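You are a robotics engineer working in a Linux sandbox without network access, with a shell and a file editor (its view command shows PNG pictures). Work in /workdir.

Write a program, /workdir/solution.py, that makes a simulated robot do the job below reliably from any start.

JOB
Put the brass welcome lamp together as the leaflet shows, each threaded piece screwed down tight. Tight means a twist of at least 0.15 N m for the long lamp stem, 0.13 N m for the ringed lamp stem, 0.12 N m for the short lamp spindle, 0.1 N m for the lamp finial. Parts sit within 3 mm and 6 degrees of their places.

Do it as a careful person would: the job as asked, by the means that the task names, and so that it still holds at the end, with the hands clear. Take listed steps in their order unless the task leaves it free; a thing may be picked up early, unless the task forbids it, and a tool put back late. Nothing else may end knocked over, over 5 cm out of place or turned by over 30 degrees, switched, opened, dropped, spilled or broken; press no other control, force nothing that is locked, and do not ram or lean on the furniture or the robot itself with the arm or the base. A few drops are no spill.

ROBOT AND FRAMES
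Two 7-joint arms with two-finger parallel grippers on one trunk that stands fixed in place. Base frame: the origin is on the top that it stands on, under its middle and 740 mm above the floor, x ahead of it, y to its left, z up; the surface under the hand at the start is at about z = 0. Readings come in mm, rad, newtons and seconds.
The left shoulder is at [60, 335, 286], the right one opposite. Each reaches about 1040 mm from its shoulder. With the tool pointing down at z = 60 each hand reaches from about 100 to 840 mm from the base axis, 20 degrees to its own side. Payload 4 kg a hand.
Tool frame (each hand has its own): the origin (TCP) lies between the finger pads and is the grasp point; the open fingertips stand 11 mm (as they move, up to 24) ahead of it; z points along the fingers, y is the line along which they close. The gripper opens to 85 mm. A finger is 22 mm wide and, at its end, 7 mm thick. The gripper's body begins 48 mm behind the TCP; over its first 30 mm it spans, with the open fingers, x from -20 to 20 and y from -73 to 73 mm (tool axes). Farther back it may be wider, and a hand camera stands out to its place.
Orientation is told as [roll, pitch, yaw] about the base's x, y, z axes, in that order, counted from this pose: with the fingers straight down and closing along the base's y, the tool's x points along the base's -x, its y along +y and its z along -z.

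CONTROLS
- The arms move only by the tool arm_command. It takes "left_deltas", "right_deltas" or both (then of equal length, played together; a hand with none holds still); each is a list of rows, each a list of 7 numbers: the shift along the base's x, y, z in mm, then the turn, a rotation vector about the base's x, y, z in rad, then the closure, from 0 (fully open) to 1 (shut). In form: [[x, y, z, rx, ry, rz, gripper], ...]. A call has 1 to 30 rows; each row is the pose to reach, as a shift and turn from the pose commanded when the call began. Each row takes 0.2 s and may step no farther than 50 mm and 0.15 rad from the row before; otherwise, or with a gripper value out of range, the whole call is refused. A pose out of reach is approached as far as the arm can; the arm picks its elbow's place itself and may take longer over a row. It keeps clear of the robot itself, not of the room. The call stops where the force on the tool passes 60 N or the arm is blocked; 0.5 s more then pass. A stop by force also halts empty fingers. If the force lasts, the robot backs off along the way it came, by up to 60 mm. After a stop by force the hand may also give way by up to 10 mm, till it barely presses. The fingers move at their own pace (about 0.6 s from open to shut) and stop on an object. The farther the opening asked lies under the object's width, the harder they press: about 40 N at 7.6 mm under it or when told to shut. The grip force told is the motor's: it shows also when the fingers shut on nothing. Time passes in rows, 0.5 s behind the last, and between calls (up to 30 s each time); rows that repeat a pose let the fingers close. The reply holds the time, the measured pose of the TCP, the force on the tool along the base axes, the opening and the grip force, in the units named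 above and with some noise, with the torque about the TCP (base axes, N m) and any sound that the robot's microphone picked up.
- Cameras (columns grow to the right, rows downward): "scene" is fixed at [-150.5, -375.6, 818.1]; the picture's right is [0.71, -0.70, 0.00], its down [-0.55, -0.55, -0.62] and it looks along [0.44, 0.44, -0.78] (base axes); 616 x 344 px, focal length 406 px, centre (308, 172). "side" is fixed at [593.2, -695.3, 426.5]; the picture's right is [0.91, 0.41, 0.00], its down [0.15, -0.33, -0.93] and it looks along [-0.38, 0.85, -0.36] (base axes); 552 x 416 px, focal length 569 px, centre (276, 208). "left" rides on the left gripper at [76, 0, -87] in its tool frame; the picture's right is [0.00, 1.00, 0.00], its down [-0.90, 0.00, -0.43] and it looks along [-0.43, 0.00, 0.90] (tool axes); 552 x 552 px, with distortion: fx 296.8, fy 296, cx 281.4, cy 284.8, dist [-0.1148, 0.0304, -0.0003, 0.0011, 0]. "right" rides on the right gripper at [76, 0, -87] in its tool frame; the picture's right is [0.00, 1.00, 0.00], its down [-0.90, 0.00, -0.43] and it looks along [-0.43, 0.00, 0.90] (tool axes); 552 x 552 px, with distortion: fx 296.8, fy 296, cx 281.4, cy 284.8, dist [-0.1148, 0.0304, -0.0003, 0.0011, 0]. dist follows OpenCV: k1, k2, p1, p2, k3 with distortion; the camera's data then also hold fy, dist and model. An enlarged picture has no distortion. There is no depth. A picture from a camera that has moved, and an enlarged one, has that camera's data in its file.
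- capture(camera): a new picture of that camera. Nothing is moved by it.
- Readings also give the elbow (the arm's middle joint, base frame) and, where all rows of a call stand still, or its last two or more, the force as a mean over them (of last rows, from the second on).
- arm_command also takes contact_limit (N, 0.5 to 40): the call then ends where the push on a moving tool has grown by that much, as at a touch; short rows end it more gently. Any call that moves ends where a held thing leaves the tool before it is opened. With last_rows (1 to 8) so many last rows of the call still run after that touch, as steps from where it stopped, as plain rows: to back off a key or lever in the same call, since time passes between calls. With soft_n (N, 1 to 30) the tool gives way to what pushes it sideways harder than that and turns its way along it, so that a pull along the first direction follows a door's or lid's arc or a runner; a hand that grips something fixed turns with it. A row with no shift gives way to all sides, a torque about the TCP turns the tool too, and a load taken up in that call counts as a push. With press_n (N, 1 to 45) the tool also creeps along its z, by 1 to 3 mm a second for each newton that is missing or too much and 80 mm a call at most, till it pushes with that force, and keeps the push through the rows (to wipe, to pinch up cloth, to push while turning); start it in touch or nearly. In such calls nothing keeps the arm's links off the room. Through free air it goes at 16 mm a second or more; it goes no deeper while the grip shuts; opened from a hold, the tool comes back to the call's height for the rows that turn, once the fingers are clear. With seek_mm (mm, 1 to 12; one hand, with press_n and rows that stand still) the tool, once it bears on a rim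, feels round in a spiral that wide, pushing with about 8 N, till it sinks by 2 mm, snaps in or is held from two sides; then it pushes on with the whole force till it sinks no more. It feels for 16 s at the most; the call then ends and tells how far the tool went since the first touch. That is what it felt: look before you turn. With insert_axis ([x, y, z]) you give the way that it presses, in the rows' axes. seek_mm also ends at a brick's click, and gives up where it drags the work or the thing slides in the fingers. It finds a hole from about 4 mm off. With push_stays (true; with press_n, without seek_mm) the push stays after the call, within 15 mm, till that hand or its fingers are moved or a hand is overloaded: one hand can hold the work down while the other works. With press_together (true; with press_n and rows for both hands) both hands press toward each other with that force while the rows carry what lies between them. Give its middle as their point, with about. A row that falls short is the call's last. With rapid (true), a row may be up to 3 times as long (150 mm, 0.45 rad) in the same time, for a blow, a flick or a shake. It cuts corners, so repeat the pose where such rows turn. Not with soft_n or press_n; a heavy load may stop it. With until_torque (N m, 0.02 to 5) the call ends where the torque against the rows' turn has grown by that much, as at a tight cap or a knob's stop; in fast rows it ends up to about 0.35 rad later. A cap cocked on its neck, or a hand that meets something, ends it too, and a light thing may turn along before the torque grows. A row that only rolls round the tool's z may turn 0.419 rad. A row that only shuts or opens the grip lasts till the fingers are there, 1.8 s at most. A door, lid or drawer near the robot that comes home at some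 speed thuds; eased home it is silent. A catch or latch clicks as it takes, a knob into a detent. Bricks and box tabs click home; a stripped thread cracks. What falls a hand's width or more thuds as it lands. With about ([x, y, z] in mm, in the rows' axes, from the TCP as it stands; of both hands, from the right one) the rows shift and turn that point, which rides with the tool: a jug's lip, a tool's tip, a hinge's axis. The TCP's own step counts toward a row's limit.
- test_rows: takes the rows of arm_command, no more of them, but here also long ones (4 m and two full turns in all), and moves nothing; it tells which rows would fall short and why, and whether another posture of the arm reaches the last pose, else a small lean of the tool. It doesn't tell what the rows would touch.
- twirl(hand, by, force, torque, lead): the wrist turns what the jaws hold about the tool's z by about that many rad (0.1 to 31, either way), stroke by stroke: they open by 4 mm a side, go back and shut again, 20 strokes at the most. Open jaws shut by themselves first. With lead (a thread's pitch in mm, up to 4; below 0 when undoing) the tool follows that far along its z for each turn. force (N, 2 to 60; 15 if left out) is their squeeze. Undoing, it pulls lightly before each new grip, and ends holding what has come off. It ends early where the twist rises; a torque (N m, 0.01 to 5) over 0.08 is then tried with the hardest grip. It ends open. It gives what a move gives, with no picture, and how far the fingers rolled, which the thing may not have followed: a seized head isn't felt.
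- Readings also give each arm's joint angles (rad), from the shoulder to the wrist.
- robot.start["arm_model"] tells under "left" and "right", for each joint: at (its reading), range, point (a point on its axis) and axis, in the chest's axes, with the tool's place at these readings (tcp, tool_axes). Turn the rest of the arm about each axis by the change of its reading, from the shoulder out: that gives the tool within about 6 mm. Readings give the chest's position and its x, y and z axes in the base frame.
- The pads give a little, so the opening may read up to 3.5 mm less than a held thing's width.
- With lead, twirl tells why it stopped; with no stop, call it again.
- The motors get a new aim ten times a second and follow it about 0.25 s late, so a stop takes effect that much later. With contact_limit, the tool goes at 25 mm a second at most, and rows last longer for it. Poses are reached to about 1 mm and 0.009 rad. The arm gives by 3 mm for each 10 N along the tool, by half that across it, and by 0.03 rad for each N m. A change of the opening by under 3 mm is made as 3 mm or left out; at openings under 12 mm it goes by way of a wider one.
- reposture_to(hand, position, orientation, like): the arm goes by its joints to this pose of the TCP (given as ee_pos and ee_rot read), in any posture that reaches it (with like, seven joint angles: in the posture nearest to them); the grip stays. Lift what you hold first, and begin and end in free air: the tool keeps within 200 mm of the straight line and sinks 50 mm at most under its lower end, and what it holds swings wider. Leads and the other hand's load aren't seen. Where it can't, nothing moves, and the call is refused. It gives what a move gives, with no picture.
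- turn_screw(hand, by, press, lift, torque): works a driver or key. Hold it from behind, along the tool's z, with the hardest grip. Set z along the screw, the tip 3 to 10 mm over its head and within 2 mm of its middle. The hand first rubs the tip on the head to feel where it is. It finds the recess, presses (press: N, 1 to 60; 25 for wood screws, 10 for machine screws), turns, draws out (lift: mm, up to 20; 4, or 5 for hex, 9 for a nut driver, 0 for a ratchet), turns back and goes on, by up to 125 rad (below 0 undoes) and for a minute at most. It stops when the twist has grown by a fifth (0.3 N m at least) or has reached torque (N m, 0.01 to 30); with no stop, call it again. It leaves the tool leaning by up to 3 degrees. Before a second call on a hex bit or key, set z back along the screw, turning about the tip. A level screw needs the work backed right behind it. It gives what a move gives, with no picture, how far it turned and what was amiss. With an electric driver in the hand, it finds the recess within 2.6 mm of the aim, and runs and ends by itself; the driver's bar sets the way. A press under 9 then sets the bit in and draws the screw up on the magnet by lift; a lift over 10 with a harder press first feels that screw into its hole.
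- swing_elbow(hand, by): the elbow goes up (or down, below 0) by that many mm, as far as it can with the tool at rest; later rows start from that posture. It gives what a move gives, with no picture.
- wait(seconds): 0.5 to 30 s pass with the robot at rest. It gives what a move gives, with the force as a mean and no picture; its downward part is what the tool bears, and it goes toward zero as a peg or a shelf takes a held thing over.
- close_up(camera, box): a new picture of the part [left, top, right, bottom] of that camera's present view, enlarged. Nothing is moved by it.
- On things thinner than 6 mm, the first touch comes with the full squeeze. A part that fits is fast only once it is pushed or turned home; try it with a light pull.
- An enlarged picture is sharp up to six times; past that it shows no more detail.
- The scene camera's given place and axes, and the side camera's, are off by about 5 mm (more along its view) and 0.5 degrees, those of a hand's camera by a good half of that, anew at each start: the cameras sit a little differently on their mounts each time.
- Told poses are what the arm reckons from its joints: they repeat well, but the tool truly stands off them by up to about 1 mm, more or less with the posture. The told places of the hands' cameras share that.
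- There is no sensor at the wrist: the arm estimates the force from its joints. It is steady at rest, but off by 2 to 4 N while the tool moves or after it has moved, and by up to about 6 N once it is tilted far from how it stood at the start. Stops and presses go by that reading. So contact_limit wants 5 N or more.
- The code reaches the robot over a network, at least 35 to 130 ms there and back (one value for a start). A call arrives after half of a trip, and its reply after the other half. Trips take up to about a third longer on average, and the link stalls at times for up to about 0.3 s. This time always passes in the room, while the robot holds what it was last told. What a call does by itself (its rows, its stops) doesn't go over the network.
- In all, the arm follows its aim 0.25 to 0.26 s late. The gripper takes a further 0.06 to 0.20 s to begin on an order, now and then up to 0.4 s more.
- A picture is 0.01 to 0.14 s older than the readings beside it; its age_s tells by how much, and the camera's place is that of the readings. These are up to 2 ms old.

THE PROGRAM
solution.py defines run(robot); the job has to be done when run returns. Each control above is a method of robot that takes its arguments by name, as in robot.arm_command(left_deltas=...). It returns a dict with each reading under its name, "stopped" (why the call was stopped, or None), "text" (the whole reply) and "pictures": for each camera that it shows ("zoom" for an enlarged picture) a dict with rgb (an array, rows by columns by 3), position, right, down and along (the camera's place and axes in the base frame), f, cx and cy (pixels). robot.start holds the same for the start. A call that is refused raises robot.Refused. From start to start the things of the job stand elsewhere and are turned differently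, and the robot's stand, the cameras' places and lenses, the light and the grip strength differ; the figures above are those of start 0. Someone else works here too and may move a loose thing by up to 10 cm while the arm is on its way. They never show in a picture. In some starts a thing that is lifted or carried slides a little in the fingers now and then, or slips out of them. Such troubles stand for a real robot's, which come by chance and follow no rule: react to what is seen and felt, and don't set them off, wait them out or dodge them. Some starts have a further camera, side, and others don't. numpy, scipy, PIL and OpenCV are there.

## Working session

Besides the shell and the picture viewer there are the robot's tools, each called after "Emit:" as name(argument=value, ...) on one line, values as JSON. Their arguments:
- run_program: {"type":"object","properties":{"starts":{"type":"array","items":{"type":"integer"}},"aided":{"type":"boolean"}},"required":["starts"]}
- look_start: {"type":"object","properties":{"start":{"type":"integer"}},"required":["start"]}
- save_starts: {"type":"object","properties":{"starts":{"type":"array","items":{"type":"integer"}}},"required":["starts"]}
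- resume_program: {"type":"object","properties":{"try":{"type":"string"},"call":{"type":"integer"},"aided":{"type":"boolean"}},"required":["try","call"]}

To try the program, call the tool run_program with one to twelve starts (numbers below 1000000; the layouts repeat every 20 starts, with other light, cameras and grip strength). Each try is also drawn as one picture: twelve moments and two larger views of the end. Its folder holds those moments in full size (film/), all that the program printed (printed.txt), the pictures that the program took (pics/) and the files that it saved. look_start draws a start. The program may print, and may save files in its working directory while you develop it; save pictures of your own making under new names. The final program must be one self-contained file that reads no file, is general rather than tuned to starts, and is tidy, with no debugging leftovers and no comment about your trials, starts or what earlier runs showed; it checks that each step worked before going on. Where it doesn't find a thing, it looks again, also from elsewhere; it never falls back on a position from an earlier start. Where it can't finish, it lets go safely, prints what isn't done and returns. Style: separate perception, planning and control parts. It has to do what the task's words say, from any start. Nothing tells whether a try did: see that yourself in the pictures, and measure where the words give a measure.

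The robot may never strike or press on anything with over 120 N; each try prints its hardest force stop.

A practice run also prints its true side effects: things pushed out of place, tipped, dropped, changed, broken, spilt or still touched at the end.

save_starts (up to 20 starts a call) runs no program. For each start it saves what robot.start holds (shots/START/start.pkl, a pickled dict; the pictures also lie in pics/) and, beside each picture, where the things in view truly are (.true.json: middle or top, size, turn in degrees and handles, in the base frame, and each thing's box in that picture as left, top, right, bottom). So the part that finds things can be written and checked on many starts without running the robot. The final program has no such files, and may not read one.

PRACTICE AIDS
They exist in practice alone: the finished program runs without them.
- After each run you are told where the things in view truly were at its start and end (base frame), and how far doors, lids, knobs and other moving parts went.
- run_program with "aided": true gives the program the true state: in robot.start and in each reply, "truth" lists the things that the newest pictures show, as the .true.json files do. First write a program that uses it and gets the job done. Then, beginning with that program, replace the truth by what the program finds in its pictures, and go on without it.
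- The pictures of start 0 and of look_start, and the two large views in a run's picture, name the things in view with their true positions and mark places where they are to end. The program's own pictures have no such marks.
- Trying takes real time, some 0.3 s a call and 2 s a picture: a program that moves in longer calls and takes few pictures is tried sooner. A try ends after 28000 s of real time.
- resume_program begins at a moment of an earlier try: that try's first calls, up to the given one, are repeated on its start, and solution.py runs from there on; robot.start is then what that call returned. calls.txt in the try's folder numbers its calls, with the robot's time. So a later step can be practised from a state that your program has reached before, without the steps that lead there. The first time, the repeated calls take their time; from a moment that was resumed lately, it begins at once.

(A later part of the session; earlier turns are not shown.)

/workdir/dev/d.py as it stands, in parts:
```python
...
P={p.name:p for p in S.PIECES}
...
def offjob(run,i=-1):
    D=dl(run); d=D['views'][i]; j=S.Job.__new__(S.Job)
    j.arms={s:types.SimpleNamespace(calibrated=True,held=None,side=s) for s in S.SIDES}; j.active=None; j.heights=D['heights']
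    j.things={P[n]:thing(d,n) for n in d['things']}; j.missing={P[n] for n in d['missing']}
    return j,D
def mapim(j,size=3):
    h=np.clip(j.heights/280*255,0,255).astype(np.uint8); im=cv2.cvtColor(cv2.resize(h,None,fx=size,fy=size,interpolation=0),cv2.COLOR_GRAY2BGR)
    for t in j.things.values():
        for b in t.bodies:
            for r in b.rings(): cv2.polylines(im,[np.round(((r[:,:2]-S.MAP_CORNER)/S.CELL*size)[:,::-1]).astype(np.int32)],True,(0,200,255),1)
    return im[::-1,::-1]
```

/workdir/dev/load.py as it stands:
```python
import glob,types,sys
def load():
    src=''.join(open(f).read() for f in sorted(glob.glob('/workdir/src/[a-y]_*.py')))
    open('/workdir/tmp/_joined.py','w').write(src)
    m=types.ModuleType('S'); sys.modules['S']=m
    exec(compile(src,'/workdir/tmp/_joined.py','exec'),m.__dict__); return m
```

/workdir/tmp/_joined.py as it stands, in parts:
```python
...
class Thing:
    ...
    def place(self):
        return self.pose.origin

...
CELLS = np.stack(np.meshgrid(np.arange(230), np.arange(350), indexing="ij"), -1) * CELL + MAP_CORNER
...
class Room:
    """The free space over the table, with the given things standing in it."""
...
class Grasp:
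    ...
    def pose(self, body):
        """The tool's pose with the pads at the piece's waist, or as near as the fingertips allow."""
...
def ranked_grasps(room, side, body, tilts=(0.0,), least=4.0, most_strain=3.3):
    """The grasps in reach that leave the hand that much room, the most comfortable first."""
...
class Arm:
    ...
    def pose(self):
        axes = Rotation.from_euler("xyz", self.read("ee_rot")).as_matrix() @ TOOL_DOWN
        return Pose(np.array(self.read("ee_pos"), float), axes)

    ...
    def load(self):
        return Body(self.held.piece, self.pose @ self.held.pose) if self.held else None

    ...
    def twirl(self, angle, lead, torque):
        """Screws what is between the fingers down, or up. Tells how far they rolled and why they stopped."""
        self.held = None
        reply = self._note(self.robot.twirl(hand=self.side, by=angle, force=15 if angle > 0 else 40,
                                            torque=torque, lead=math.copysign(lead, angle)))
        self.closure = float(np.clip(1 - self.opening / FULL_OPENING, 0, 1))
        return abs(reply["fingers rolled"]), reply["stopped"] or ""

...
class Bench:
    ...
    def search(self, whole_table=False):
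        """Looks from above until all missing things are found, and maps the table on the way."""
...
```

```bash
cd /workdir; cat > tmp/t1.py <<'E'
import sys; sys.path.insert(0,'dev')
from d import *
j,D=offjob('020_start33')
for k,t in j.things.items(): print(k.name,len(t.pieces),t.place.round(),t.pose.axes[:,2].round(2))
p=P['lamp finial']; t=j.things[p]
room=j.room(p); bare=S.Room(j.heights,[]); empty=S.Room(j.heights*0,[]); only=S.Room(j.heights*0,[j.lamp])
for side in S.SIDES:
    for tilt in list(S.TILTS)+[1.57,-1.57]:
        r=[len(S.ranked_grasps(x,side,t.top,[tilt],0.0)) for x in (room,bare,only,empty)]
        if any(r): print(side,tilt,r)
cv2.imwrite('tmp/m1.png',mapim(j,2))
E
python3 tmp/t1.py
```

```text
lamp foot 8 [203. 194.   0.] [0. 0. 1.]
lamp finial 1 [365. 118.  10.] [-0.88  0.46  0.06]
left -1.57 [0, 0, 1, 1]
right 0.75 [0, 0, 0, 1]
right -0.75 [0, 0, 0, 1]
right 0.9 [0, 0, 0, 1]
right 1.05 [0, 0, 0, 1]
right 1.2 [0, 0, 0, 1]
right 1.4 [0, 0, 0, 1]
right 1.57 [0, 0, 1, 1]
right -1.57 [0, 0, 1, 1]
```

```bash
cd /workdir; cat > tmp/t2.py <<'E'
import sys; sys.path.insert(0,'dev')
from d import *
j,D=offjob('020_start33')
m=mapim(j,3)[130:660,150:900]
a=cv2.imread('runs/020_start33/film/11_1906s.png'); print(a.shape)
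a=cv2.resize(a,(750,int(750*a.shape[0]/a.shape[1])))
cv2.imwrite('tmp/m1.png',np.vstack([m,a]))
c=((np.array([350,125])-S.MAP_CORNER)/S.CELL).astype(int)
print(j.heights[c[0]-12:c[0]+13:2,c[1]-14:c[1]+15:2].astype(int))
E
python3 tmp/t2.py
```

```text
(400, 640, 3)
[[  0   0   0   0   0   0   0   0   0   0   0   0   0   0   0]
 [  0   0   0   0   0   0   0   0   0   0   0   0   0   0   0]
 [  0   0   0   0   0   0   0   0   0   0   0   0   0   0   0]
 [  0   0   0   0   0   0   0   0   0   0   0   0   0   0   0]
 [  0   0   0   0   0   0   0   0   0   0   0   0   0   0   0]
 [  0   0   0   0   0   0   0   0   0   0   0   0   0   0  20]
 [  0   0   0   0   0   0   0   0   0   0   0   0   0  20  40]
 [  0   0   0   0   0   0   0   0   0   0   0   0  20  40  60]
 [  0   0   0   0   0   0   0   0   0   0   0  20  40  60  80]
 [  0   0   0   0   0   0   0   0   0   0  20  40  60  80 100]
 [  0   0   0   0   0   0   0   0   0  40  40  60  80 100 120]
 [  0   0   0   0   0   0   0   0  20  40  60  80 100 120 140]
 [  0   0   0   0   0   0   0  20  40  60  80 100 120 140 160]]
```

View /workdir/tmp/m1.png

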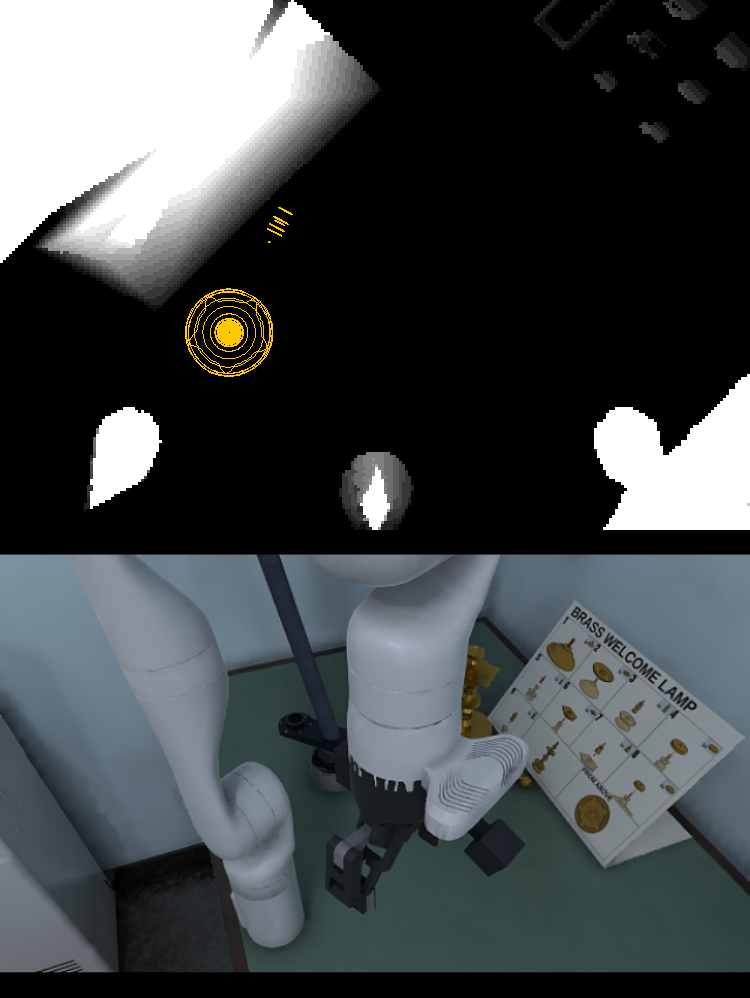

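```bash
cd /workdir; for s in 36 39 49 34; do echo == $s; grep -E "DEV twirl|pick_up|swing" runs/020_start$s/printed.txt | sed -E 's/DEV twirl.*\] ([0-9.]+) \[ *([-0-9.]+) +([-0-9.]+) *\].*/(\1 \2)/; s/.*pick_up (\w+) .* roll (\S+).*/\n\1 \2/; s/.*swing/SW/' | tr '\n' ' ' | cut -c1-900; echo; done
cat > tmp/t3.py <<'E'
import sys; sys.path.insert(0,'dev')
from d import *
import glob
ims=[]
for r in ['020_start36','020_start39','020_start49','018_start24','018_start26','020_start34']:
    j,D=offjob(r); im=np.ascontiguousarray(mapim(j,1)); 
    for y in (560,-560): c=int(349-(y+700)/4); cv2.line(im,(c,0),(c,229),(0,0,255),1)
    cv2.putText(im,r[-2:],(160,20),0,.6,(0,255,0),2); ims.append(im)
cv2.imwrite('tmp/m1.png',np.vstack([np.hstack(ims[:3]),np.hstack(ims[3:])]))
E
python3 tmp/t3.py
```

```text
== 36
SW True left lean 0.00 q [-0.0, -0.18, -0.0, 1.88, 0.0, 1.44, 0.0] SW True right lean 0.00 q [-0.01, -0.18, -0.01, 1.88, 0.0, 1.44, 0.0]  right 3.15  left 3.21  left 3.11 DEV twirl 6.999 None [ 0.1  0.1 45.2] [ 0.004 -0.     0.   ] -0.72 [-1.161  0.915] 44.3 DEV twirl 6.999 None [-0.   0.3 43.5] [ 0.002 -0.002  0.   ] -0.71 [-1.166  0.929] 44.6 (2.15 -0.389) (3.11 -0.11)  left 3.33  left 3.16 DEV twirl 6.999 None [-0.1  0.3 42.4] [ 0.003 -0.     0.   ] -0.72 [-1.543  0.84 ] 39.2 DEV twirl 6.999 None [-0.4  0.6 41.2] [ 0.003 -0.004  0.   ] -0.72 [-1.531  0.838] 38.9 (2.13 -0.789) (3.09 -0.529)  left 3.16 SW True left lean 0.00 q [0.39, -0.02, -0.06, 2.03, 0.0, 1.13, -0.36]  left 4.37 (2.43 0.007) (2.42 -0.045) (2.43 -0.073) (2.42 -0.091) (2.43 -0.106) (3.01 -0.059) (3.08 -0.054)  left 3.76  left 3.15 (2.42 0.068) (2.43 0.) (2.43 -0.03) (2.42 -0.045) (2.43 -0.066) (2.75 -0.052) (3.07 -0.04

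== 39
SW True left lean 0.00 q [-0.03, -0.17, -0.02, 1.87, -0.0, 1.44, 0.01] SW True right lean 0.00 q [-0.01, -0.17, -0.0, 1.87, 0.0, 1.44, 0.01]  left 4.69 SW True right lean 0.00 q [0.51, 0.42, -0.04, 2.06, 0.03, 0.67, 1.74]  right 3.17  left 3.05  left 3.11 (2.42 -0.368) (2.42 -0.321) (2.11 -0.377) (3.07 -0.108)  left 3.15  left 2.66 DEV twirl 6.999 None [-0.7 -0.1 42.4] [ 0.002 -0.005  0.   ] -0.71 [-1.33   0.817] 38.7 DEV twirl 6.999 None [-0.4 -0.  40.3] [-0.004  0.001  0.   ] -0.72 [-1.325  0.812] 38.4 (2.03 -0.653) (2.99 -0.379)  left 3.08  left 3.03 DEV twirl 6.999 None [-0.  -0.  32.4] [-0.006 -0.001  0.   ] -0.72 [-1.518  0.77 ] 35.8 DEV twirl 6.999 None [-0.  -0.4 31.6] [-0.004 -0.003  0.   ] -0.71 [-1.508  0.764] 35.8 DEV twirl 6.999 None [-0.1 -0.3 30.2] [-0.001  0.001  0.   ] -0.72 [-1.494  0.759] 35.5 DEV twirl 6.999 None [-0.4 -0.1 29.6] [ 0.005 -0.005  0.   ] -0.72 [-1.491  

== 49
SW True left lean 0.00 q [-0.02, -0.18, -0.02, 1.87, -0.0, 1.44, 0.01] SW True right lean 0.00 q [-0.01, -0.17, -0.01, 1.87, 0.0, 1.44, 0.0]  left 3.26  left 0.87 SW True left lean 0.17 q [0.61, 0.73, -0.02, 1.54, 0.18, 0.99, 0.83]  left 3.02  left 1.33 (2.42 -0.305) (2.43 -0.353) (2.01 -0.492) (2.98 -0.229)  left 3.25  left 3.14 DEV twirl 6.999 None [-0.4  0.1 43.1] [-0.002 -0.002  0.   ] -0.72 [-1.407  0.867] 39.1 DEV twirl 6.999 None [-0.2  0.1 42.2] [-0.002 -0.     0.   ] -0.71 [-1.393  0.86 ] 39.1 (2.11 -0.675) (3.09 -0.415)  left 3.23  left 3.05 DEV twirl 6.999 None [-0.2 -0.9 32.2] [-0.005 -0.002  0.   ] -0.72 [-1.543  0.787] 37.2 DEV twirl 6.999 None [-0.5  0.1 31.9] [-0.002 -0.003  0.   ] -0.72 [-1.546  0.792] 37.2 DEV twirl 6.999 None [ 0.  -1.2 30.2] [-0.005  0.002  0.   ] -0.71 [-1.531  0.782] 37.2 DEV twirl 6.999 None [-0.4 -0.4 29.5] [-0.007 -0.002  0.   ] -0.72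 [-1.536  0.

== 34
SW True left lean 0.00 q [-0.02, -0.17, -0.02, 1.87, -0.0, 1.44, 0.01] SW True right lean 0.00 q [-0.02, -0.17, -0.01, 1.87, 0.0, 1.44, 0.01] SW True right lean 0.00 q [0.96, 0.7, -0.04, 1.49, 0.03, 0.95, 1.76]  right 3.28  right 3.25 (2.41 0.284) (2.43 0.12) (2.11 0.145) (3.09 -0.122)  right 2.58  left 3.11 DEV twirl 6.999 None [ 0.1  0.6 47.1] [-0.002 -0.     0.   ] -0.72 [-1.405  0.848] 38.4 DEV twirl 6.999 None [ 0.2  0.8 45.7] [-0.003 -0.001  0.   ] -0.72 [-1.396  0.845] 39.1 DEV twirl 6.999 None [ 0.2 -0.4 44.3] [-0.005  0.003  0.   ] -0.72 [-1.391  0.845] 38.8 (2.03 -0.661) (3.03 -0.394)  right 3.13  left 3.04 DEV twirl 6.999 None [ 0.4 -0.1 31.9] [0.003 0.005 0.   ] -0.72 [-1.531  0.775] 36.1 DEV twirl 6.999 None [-0.1  0.2 31. ] [-0.002 -0.002  0.   ] -0.72 [-1.532  0.78 ] 35.3 DEV twirl 6.999 None [ 0.1  0.3 29.5] [-0.004  0.001  0.   ] -0.72 [-1.527  0.775] 35.3 DEV twirl 6.99
```

View /workdir/tmp/m1.png

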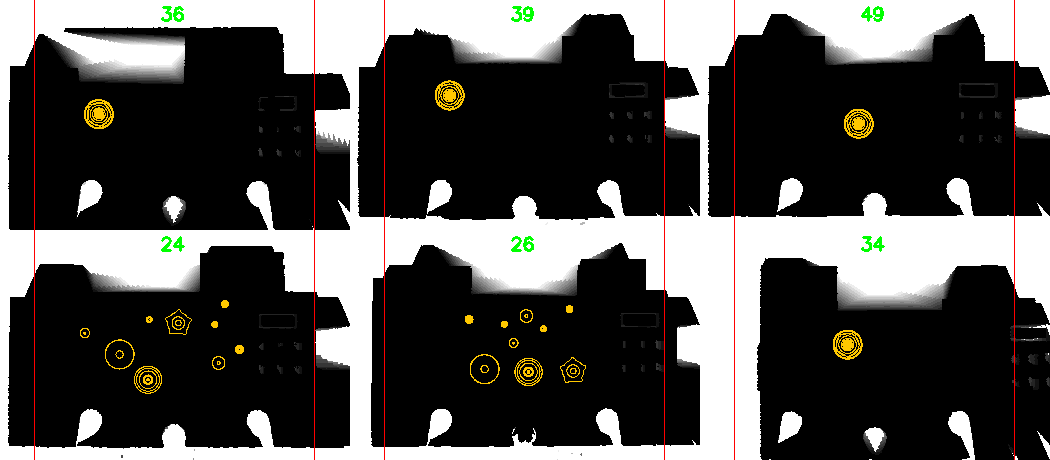

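```bash
cd /workdir; grep -n twirl runs/020_start49/calls.txt | cut -c1-160 | head -12; python3 - <<'E'
import pickle,glob
s=pickle.load(open(sorted(glob.glob('shots/*/start.pkl'))[0],'rb'))
print([ (j['range']) for j in s['arm_model']['left']['joints']] if 'joints' in s['arm_model']['left'] else s['arm_model']['left'])
E
cat > solution.py <<'E'
import numpy as np
def run(robot):
    r=robot.wait(seconds=0.5)
    def show(tag,r,t): print(tag,'dt',round(r['clock']-t,1),'q',np.round(r['left_joint angles'],2).tolist(),'elbow',r['left_elbow'],'yaw',r['left_ee_rot'][2],'pos',r['left_ee_pos'],'rolled',r.get('fingers rolled'),r['stopped'])
    show('start',r,0)
    for by in (1.5,2.0,3.0,3.0,3.1,4.0,4.5,5.5,6.2):
        t=r['clock']; r=robot.twirl(hand='left',by=by,force=15,torque=0.25,lead=1.0); show(by,r,t)
        if r['stopped']: break
E
```

```text
176:176 248.8 s twirl
178:178 284.4 s twirl
180:180 316.8 s twirl
182:182 331.5 s twirl
238:238 416.4 s twirl
241:241 449.0 s twirl
244:244 486.9 s twirl
246:246 501.3 s twirl
302:302 589.5 s twirl
305:305 622.0 s twirl
308:308 654.5 s twirl
311:311 686.9 s twirl
{'at': [-0.05114, 0.12043, -0.34453, 1.77971, 0.04259, 1.24948, 2.83721], 'range': [[-3.05433, 3.05433], [-2.19911, 2.19911], [-3.05433, 3.05433], [0.03491, 2.53073], [-3.05433, 3.05433], [-2.04204, 2.04204], [-3.05433, 3.05433]], 'point': [[60.0, 330.0, -128.3], [59.7, 335.4, 0.0], [84.6, 343.0, 208.9], [108.0, 338.2, 418.0], [294.8, 272.8, 352.3], [390.6, 242.5, 318.8], [390.5, 242.4, 151.3]], 'axis': [[0.0, 0.0, -1.0], [-0.0511, 0.9987, 0.0], [0.1199, 0.0061, 0.9928], [0.2867, 0.9572, -0.0406], [0.905, -0.2845, -0.3164], [0.2998, 0.954, -0.0002], [-0.0007, 0.0, -1.0]], 'slides': [False, False, False, False, False, False, False], 'tcp': [390.4, 242.4, 9.3], 'tool_axes':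 [[-1.0, 0.0001, 0.0007], [0.0001, 1.0, 0.0], [-0.0007, 0.0, -1.0]]}
```

Emit:
resume_program(try="020_start49", call=301)

```text
start 49: the program ran to its end; ended at 767 s after 10 calls; force stops 0; side effects: none; picture: runs/021_start49/film.png
truly, at the start (base frame, mm): lamp foot middle [322.0, 62.0, 30.0], turned -159.0 degrees; lamp drip dish middle [260.0, 357.0, 8.0], turned 53.0 degrees; wide lamp collar middle [255.0, -111.0, 6.0], turned -98.0 degrees; lamp oil bowl middle [422.0, -104.0, 12.0], turned 23.0 degrees; small lamp collar middle [469.0, 225.0, 6.0], turned -128.0 degrees; long lamp stem middle [511.0, 20.0, 40.0], turned -3.0 degrees; ringed lamp stem middle [378.0, 244.0, 40.0], turned 19.0 degrees; short lamp spindle middle [457.0, 368.0, 25.0], turned 177.0 degrees; lamp finial middle [454.0, 23.0, 24.0], turned -103.0 degrees; lamp leaflet middle [657.0, -14.0, 133.0], turned -88.0 degrees; bell push module middle [360.0, -340.0, 17.0], turned -90.0 degrees; switch module middle [270.0, -340.0, 17.0], turned -90.0 degrees
truly, at the end (base frame, mm): lamp foot middle [322.0, 63.0, 30.0], turned -160.0 degrees; lamp drip dish middle [323.0, 62.0, 43.0], turned -8.0 degrees; wide lamp collar middle [323.0, 62.0, 116.0], turned -84.0 degrees; lamp oil bowl middle [324.0, 58.0, 181.0], turned 19.0 degrees; small lamp collar middle [469.0, 225.0, 6.0], turned -128.0 degrees; long lamp stem middle [322.0, 63.0, 91.0], turned 142.0 degrees; ringed lamp stem middle [322.0, 63.0, 162.0], turned -32.0 degrees; short lamp spindle middle [322.0, 63.0, 218.0], turned 44.0 degrees; lamp finial middle [454.0, 23.0, 24.0], turned -103.0 degrees; lamp leaflet middle [657.0, -14.0, 133.0], turned -88.0 degrees; switch module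 middle [270.0, -410.0, 17.0], turned -90.0 degrees; switch module middle [270.0, -340.0, 17.0], turned -90.0 degrees; pilot light module middle [360.0, -410.0, 16.0], turned -90.0 degrees; switch module middle [270.0, -480.0, 17.0], turned -90.0 degrees; bell push module middle [360.0, -340.0, 17.0], turned -90.0 degrees; fuse holder module middle [360.0, -480.0, 18.0], turned -90.0 degrees
start dt 567.2 q [0.46, 0.28, -0.42, 1.84, 0.13, 1.05, -0.13] elbow [164.0, 285.0, 690.9] yaw 2.349 pos [322.9, 62.7, 226.1] rolled None None
1.5 dt 7.2 q [0.23, 0.33, -0.73, 1.83, 0.25, 1.07, 1.24] elbow [192.3, 306.9, 685.0] yaw 0.846 pos [322.9, 62.6, 225.8] rolled 1.501 None
2.0 dt 8.0 q [-0.06, 0.56, -1.28, 1.82, 0.58, 1.2, 2.89] elbow [279.0, 354.1, 644.1] yaw -1.152 pos [323.2, 62.8, 225.8] rolled 2.007 None
3.0 dt 24.2 q [-0.1, 0.74, -1.52, 1.83, 0.77, 1.35, 2.55] elbow [337.0, 370.0, 600.0] yaw -1.017 pos [322.7, 62.8, 225.9] rolled 3.002 None
3.0 dt 23.9 q [-0.11, 0.69, -1.47, 1.83, 0.72, 1.3, 2.47] elbow [319.9, 370.0, 614.1] yaw -0.883 pos [322.6, 62.9, 225.7] rolled 3.002 None
3.1 dt 24.2 q [-0.11, 0.66, -1.43, 1.84, 0.69, 1.26, 2.44] elbow [310.9, 368.8, 621.1] yaw -0.821 pos [323.3, 62.3, 225.3] rolled 3.107 None
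4.0 dt 19.5 q [-0.1, 0.89, -1.68, 1.83, 0.89, 1.47, 3.06] elbow [378.9, 375.1, 557.0] yaw -1.656 pos [323.2, 63.3, 225.0] rolled 3.997 None
4.5 dt 29.1 q [-0.02, 0.47, -1.14, 1.84, 0.47, 1.12, 1.74] elbow [244.8, 344.1, 664.0] yaw 0.12 pos [322.4, 63.1, 224.0] rolled 4.503 None
5.5 dt 31.5 q [0.09, 0.38, -0.92, 1.84, 0.33, 1.07, 1.1] elbow [211.9, 324.1, 678.0] yaw 0.903 pos [323.2, 63.5, 223.4] rolled 5.498 None
6.2 dt 31.9 q [0.14, 0.35, -0.84, 1.85, 0.3, 1.05, 1.07] elbow [201.0, 317.1, 681.9] yaw 0.978 pos [323.0, 63.4, 222.4] rolled 6.196 None
```

```bash
cd /workdir; ls shots | tr '\n' ' '; ls shots/0 shots/0/pics; python3 - <<'E'
import cv2,numpy as np,glob,pickle
ims=[]
for s in range(20):
    f=glob.glob(f'shots/{s}/pics/*scene.png')
    im=cv2.resize(cv2.imread(f[0]),(280,170),interpolation=cv2.INTER_AREA); cv2.putText(im,str(s),(5,20),0,.6,(0,0,255),2); ims.append(im)
cv2.imwrite('tmp/m1.png',np.vstack([np.hstack(ims[i:i+4]) for i in range(0,20,4)]))
E
```

```text
0 1 10 11 12 13 14 15 16 17 18 19 2 3 4 5 6 7 8 9 shots/0:
pics
start.pkl

shots/0/pics:
000_left.json
000_left.png
000_left.true.json
000_right.json
000_right.png
000_right.true.json
000_scene.json
000_scene.png
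000_scene.true.json
000_side.json
000_side.png
000_side.true.json
```

View /workdir/tmp/m1.png

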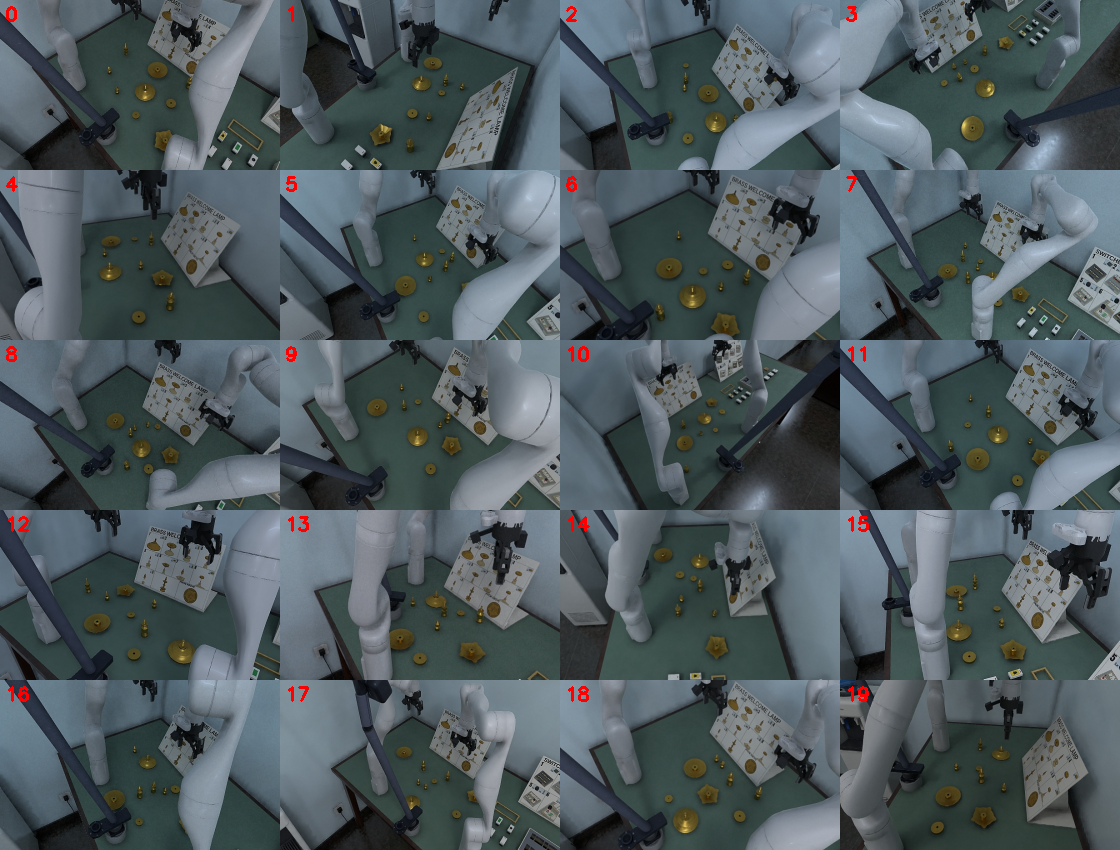

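```bash
cd /workdir; cat > tmp/t4.py <<'E'
import sys; sys.path.insert(0,'dev')
from d import *
import glob,re,json
seen={}
for f in sorted(glob.glob('runs/*/dev.pkl'))[::-1]:
    s=int(re.search(r'start(\d+)',f)[1])
    if s%20 in seen: continue
    try: h=pickle.load(open(f,'rb'))['heights']
    except Exception as e: continue
    if h.shape!=S.CELLS.shape[:2]: continue
    free=h==0; ys=S.CELLS[0,:,1]; xs=S.CELLS[:,0,0]
    col=free[25:150].mean(0); 
    def edge(x): r=np.flatnonzero(free[int((x+100)/4)]); return ys[r.max()] if len(r) else None
    tr=json.load(open(f'shots/{s%20}/pics/000_scene.true.json')); 
    if isinstance(tr,dict): tr=tr.get('things',tr)
    my=max(((t.get('centre') or t.get('middle'))[1],t['name']) for t in tr if 'lamp' in t['name'] and 'leaflet' not in t['name'])
    st=pickle.load(open(f'shots/{s%20}/start.pkl','rb'))
    seen[s%20]=(f.split('/')[1],ys[col>0.3].max(),ys[col>0.3].min(),[edge(x) for x in (0,200,400,500)],xs[free.mean(1)>0.03].max(),my,st['left_ee_pos'][1],st['left_elbow'][1])
for k in sorted(seen): print(k,*seen[k])
E
python3 tmp/t4.py 2>&1 | sed 's/np.float64//g'
```

```text
0 019_start20 612.0 -700.0 [(608.0), (612.0), (612.0), (612.0)] 760.0 (307.0, 'ringed lamp stem') 242.5 338.0
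1 019_start21 696.0 -700.0 [(696.0), (696.0), (696.0), (696.0)] 756.0 (362.0, 'lamp drip dish') 593.4 382.0
2 019_start22 612.0 -700.0 [(608.0), (608.0), (612.0), (612.0)] 664.0 (350.0, 'small lamp collar') 270.3 464.1
3 020_start43 504.0 -700.0 [(504.0), (504.0), (504.0), (504.0)] 752.0 (153.0, 'lamp drip dish') 155.4 357.1
4 018_start24 660.0 -700.0 [(660.0), (660.0), (660.0), (656.0)] 752.0 (372.0, 'lamp drip dish') 460.3 255.9
5 017_start25 696.0 -700.0 [(696.0), (696.0), (696.0), (692.0)] 760.0 (351.0, 'short lamp spindle') 384.5 232.2
6 019_start26 608.0 -700.0 [(604.0), (608.0), (608.0), (608.0)] 752.0 (286.0, 'short lamp spindle') 129.6 333.8
7 017_start27 552.0 -700.0 [(556.0), (552.0), (552.0), (552.0)] 704.0 (181.0, 'lamp finial') 126.2 324.0
8 019_start28 508.0 -700.0 [(508.0), (508.0), (508.0), (508.0)] 660.0 (170.0, 'lamp drip dish') 43.0 240.1
9 020_start49 664.0 -700.0 [(664.0), (664.0), (664.0), (660.0)] 760.0 (368.0, 'short lamp spindle') 286.5 547.1
10 020_start30 516.0 -700.0 [(512.0), (516.0), (516.0), (516.0)] 760.0 (218.0, 'ringed lamp stem') 10.0 214.1
11 020_start31 612.0 -700.0 [(612.0), (608.0), (608.0), (608.0)] 760.0 (333.0, 'short lamp spindle') 279.5 369.0
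12 020_start32 660.0 -700.0 [(660.0), (660.0), (660.0), (660.0)] 760.0 (430.0, 'ringed lamp stem') 269.6 513.0
13 020_start33 612.0 -684.0 [(580.0), (588.0), (116.0), (12.0)] 780.0 (141.0, 'lamp foot') 250.2 462.0
14 020_start34 464.0 -700.0 [(456.0), (468.0), (456.0), (456.0)] 704.0 (172.0, 'lamp drip dish') 134.4 347.9
15 020_start35 572.0 -700.0 [(564.0), (572.0), (568.0), (564.0)] 708.0 (253.0, 'short lamp spindle') 22.0 230.2
16 020_start36 660.0 -700.0 [(660.0), (660.0), (660.0), (656.0)] 708.0 (427.0, 'short lamp spindle') 446.2 317.0
17 020_start37 696.0 -700.0 [(696.0), (696.0), (696.0), (696.0)] 756.0 (448.0, 'lamp drip dish') 413.3 248.1
18 020_start38 616.0 -700.0 [(616.0), (620.0), (616.0), (616.0)] 756.0 (182.0, 'lamp drip dish') 170.3 330.9
19 020_start39 664.0 -700.0 [(660.0), (664.0), (660.0), (660.0)] 760.0 (337.0, 'ringed lamp stem') 463.3 337.9
```

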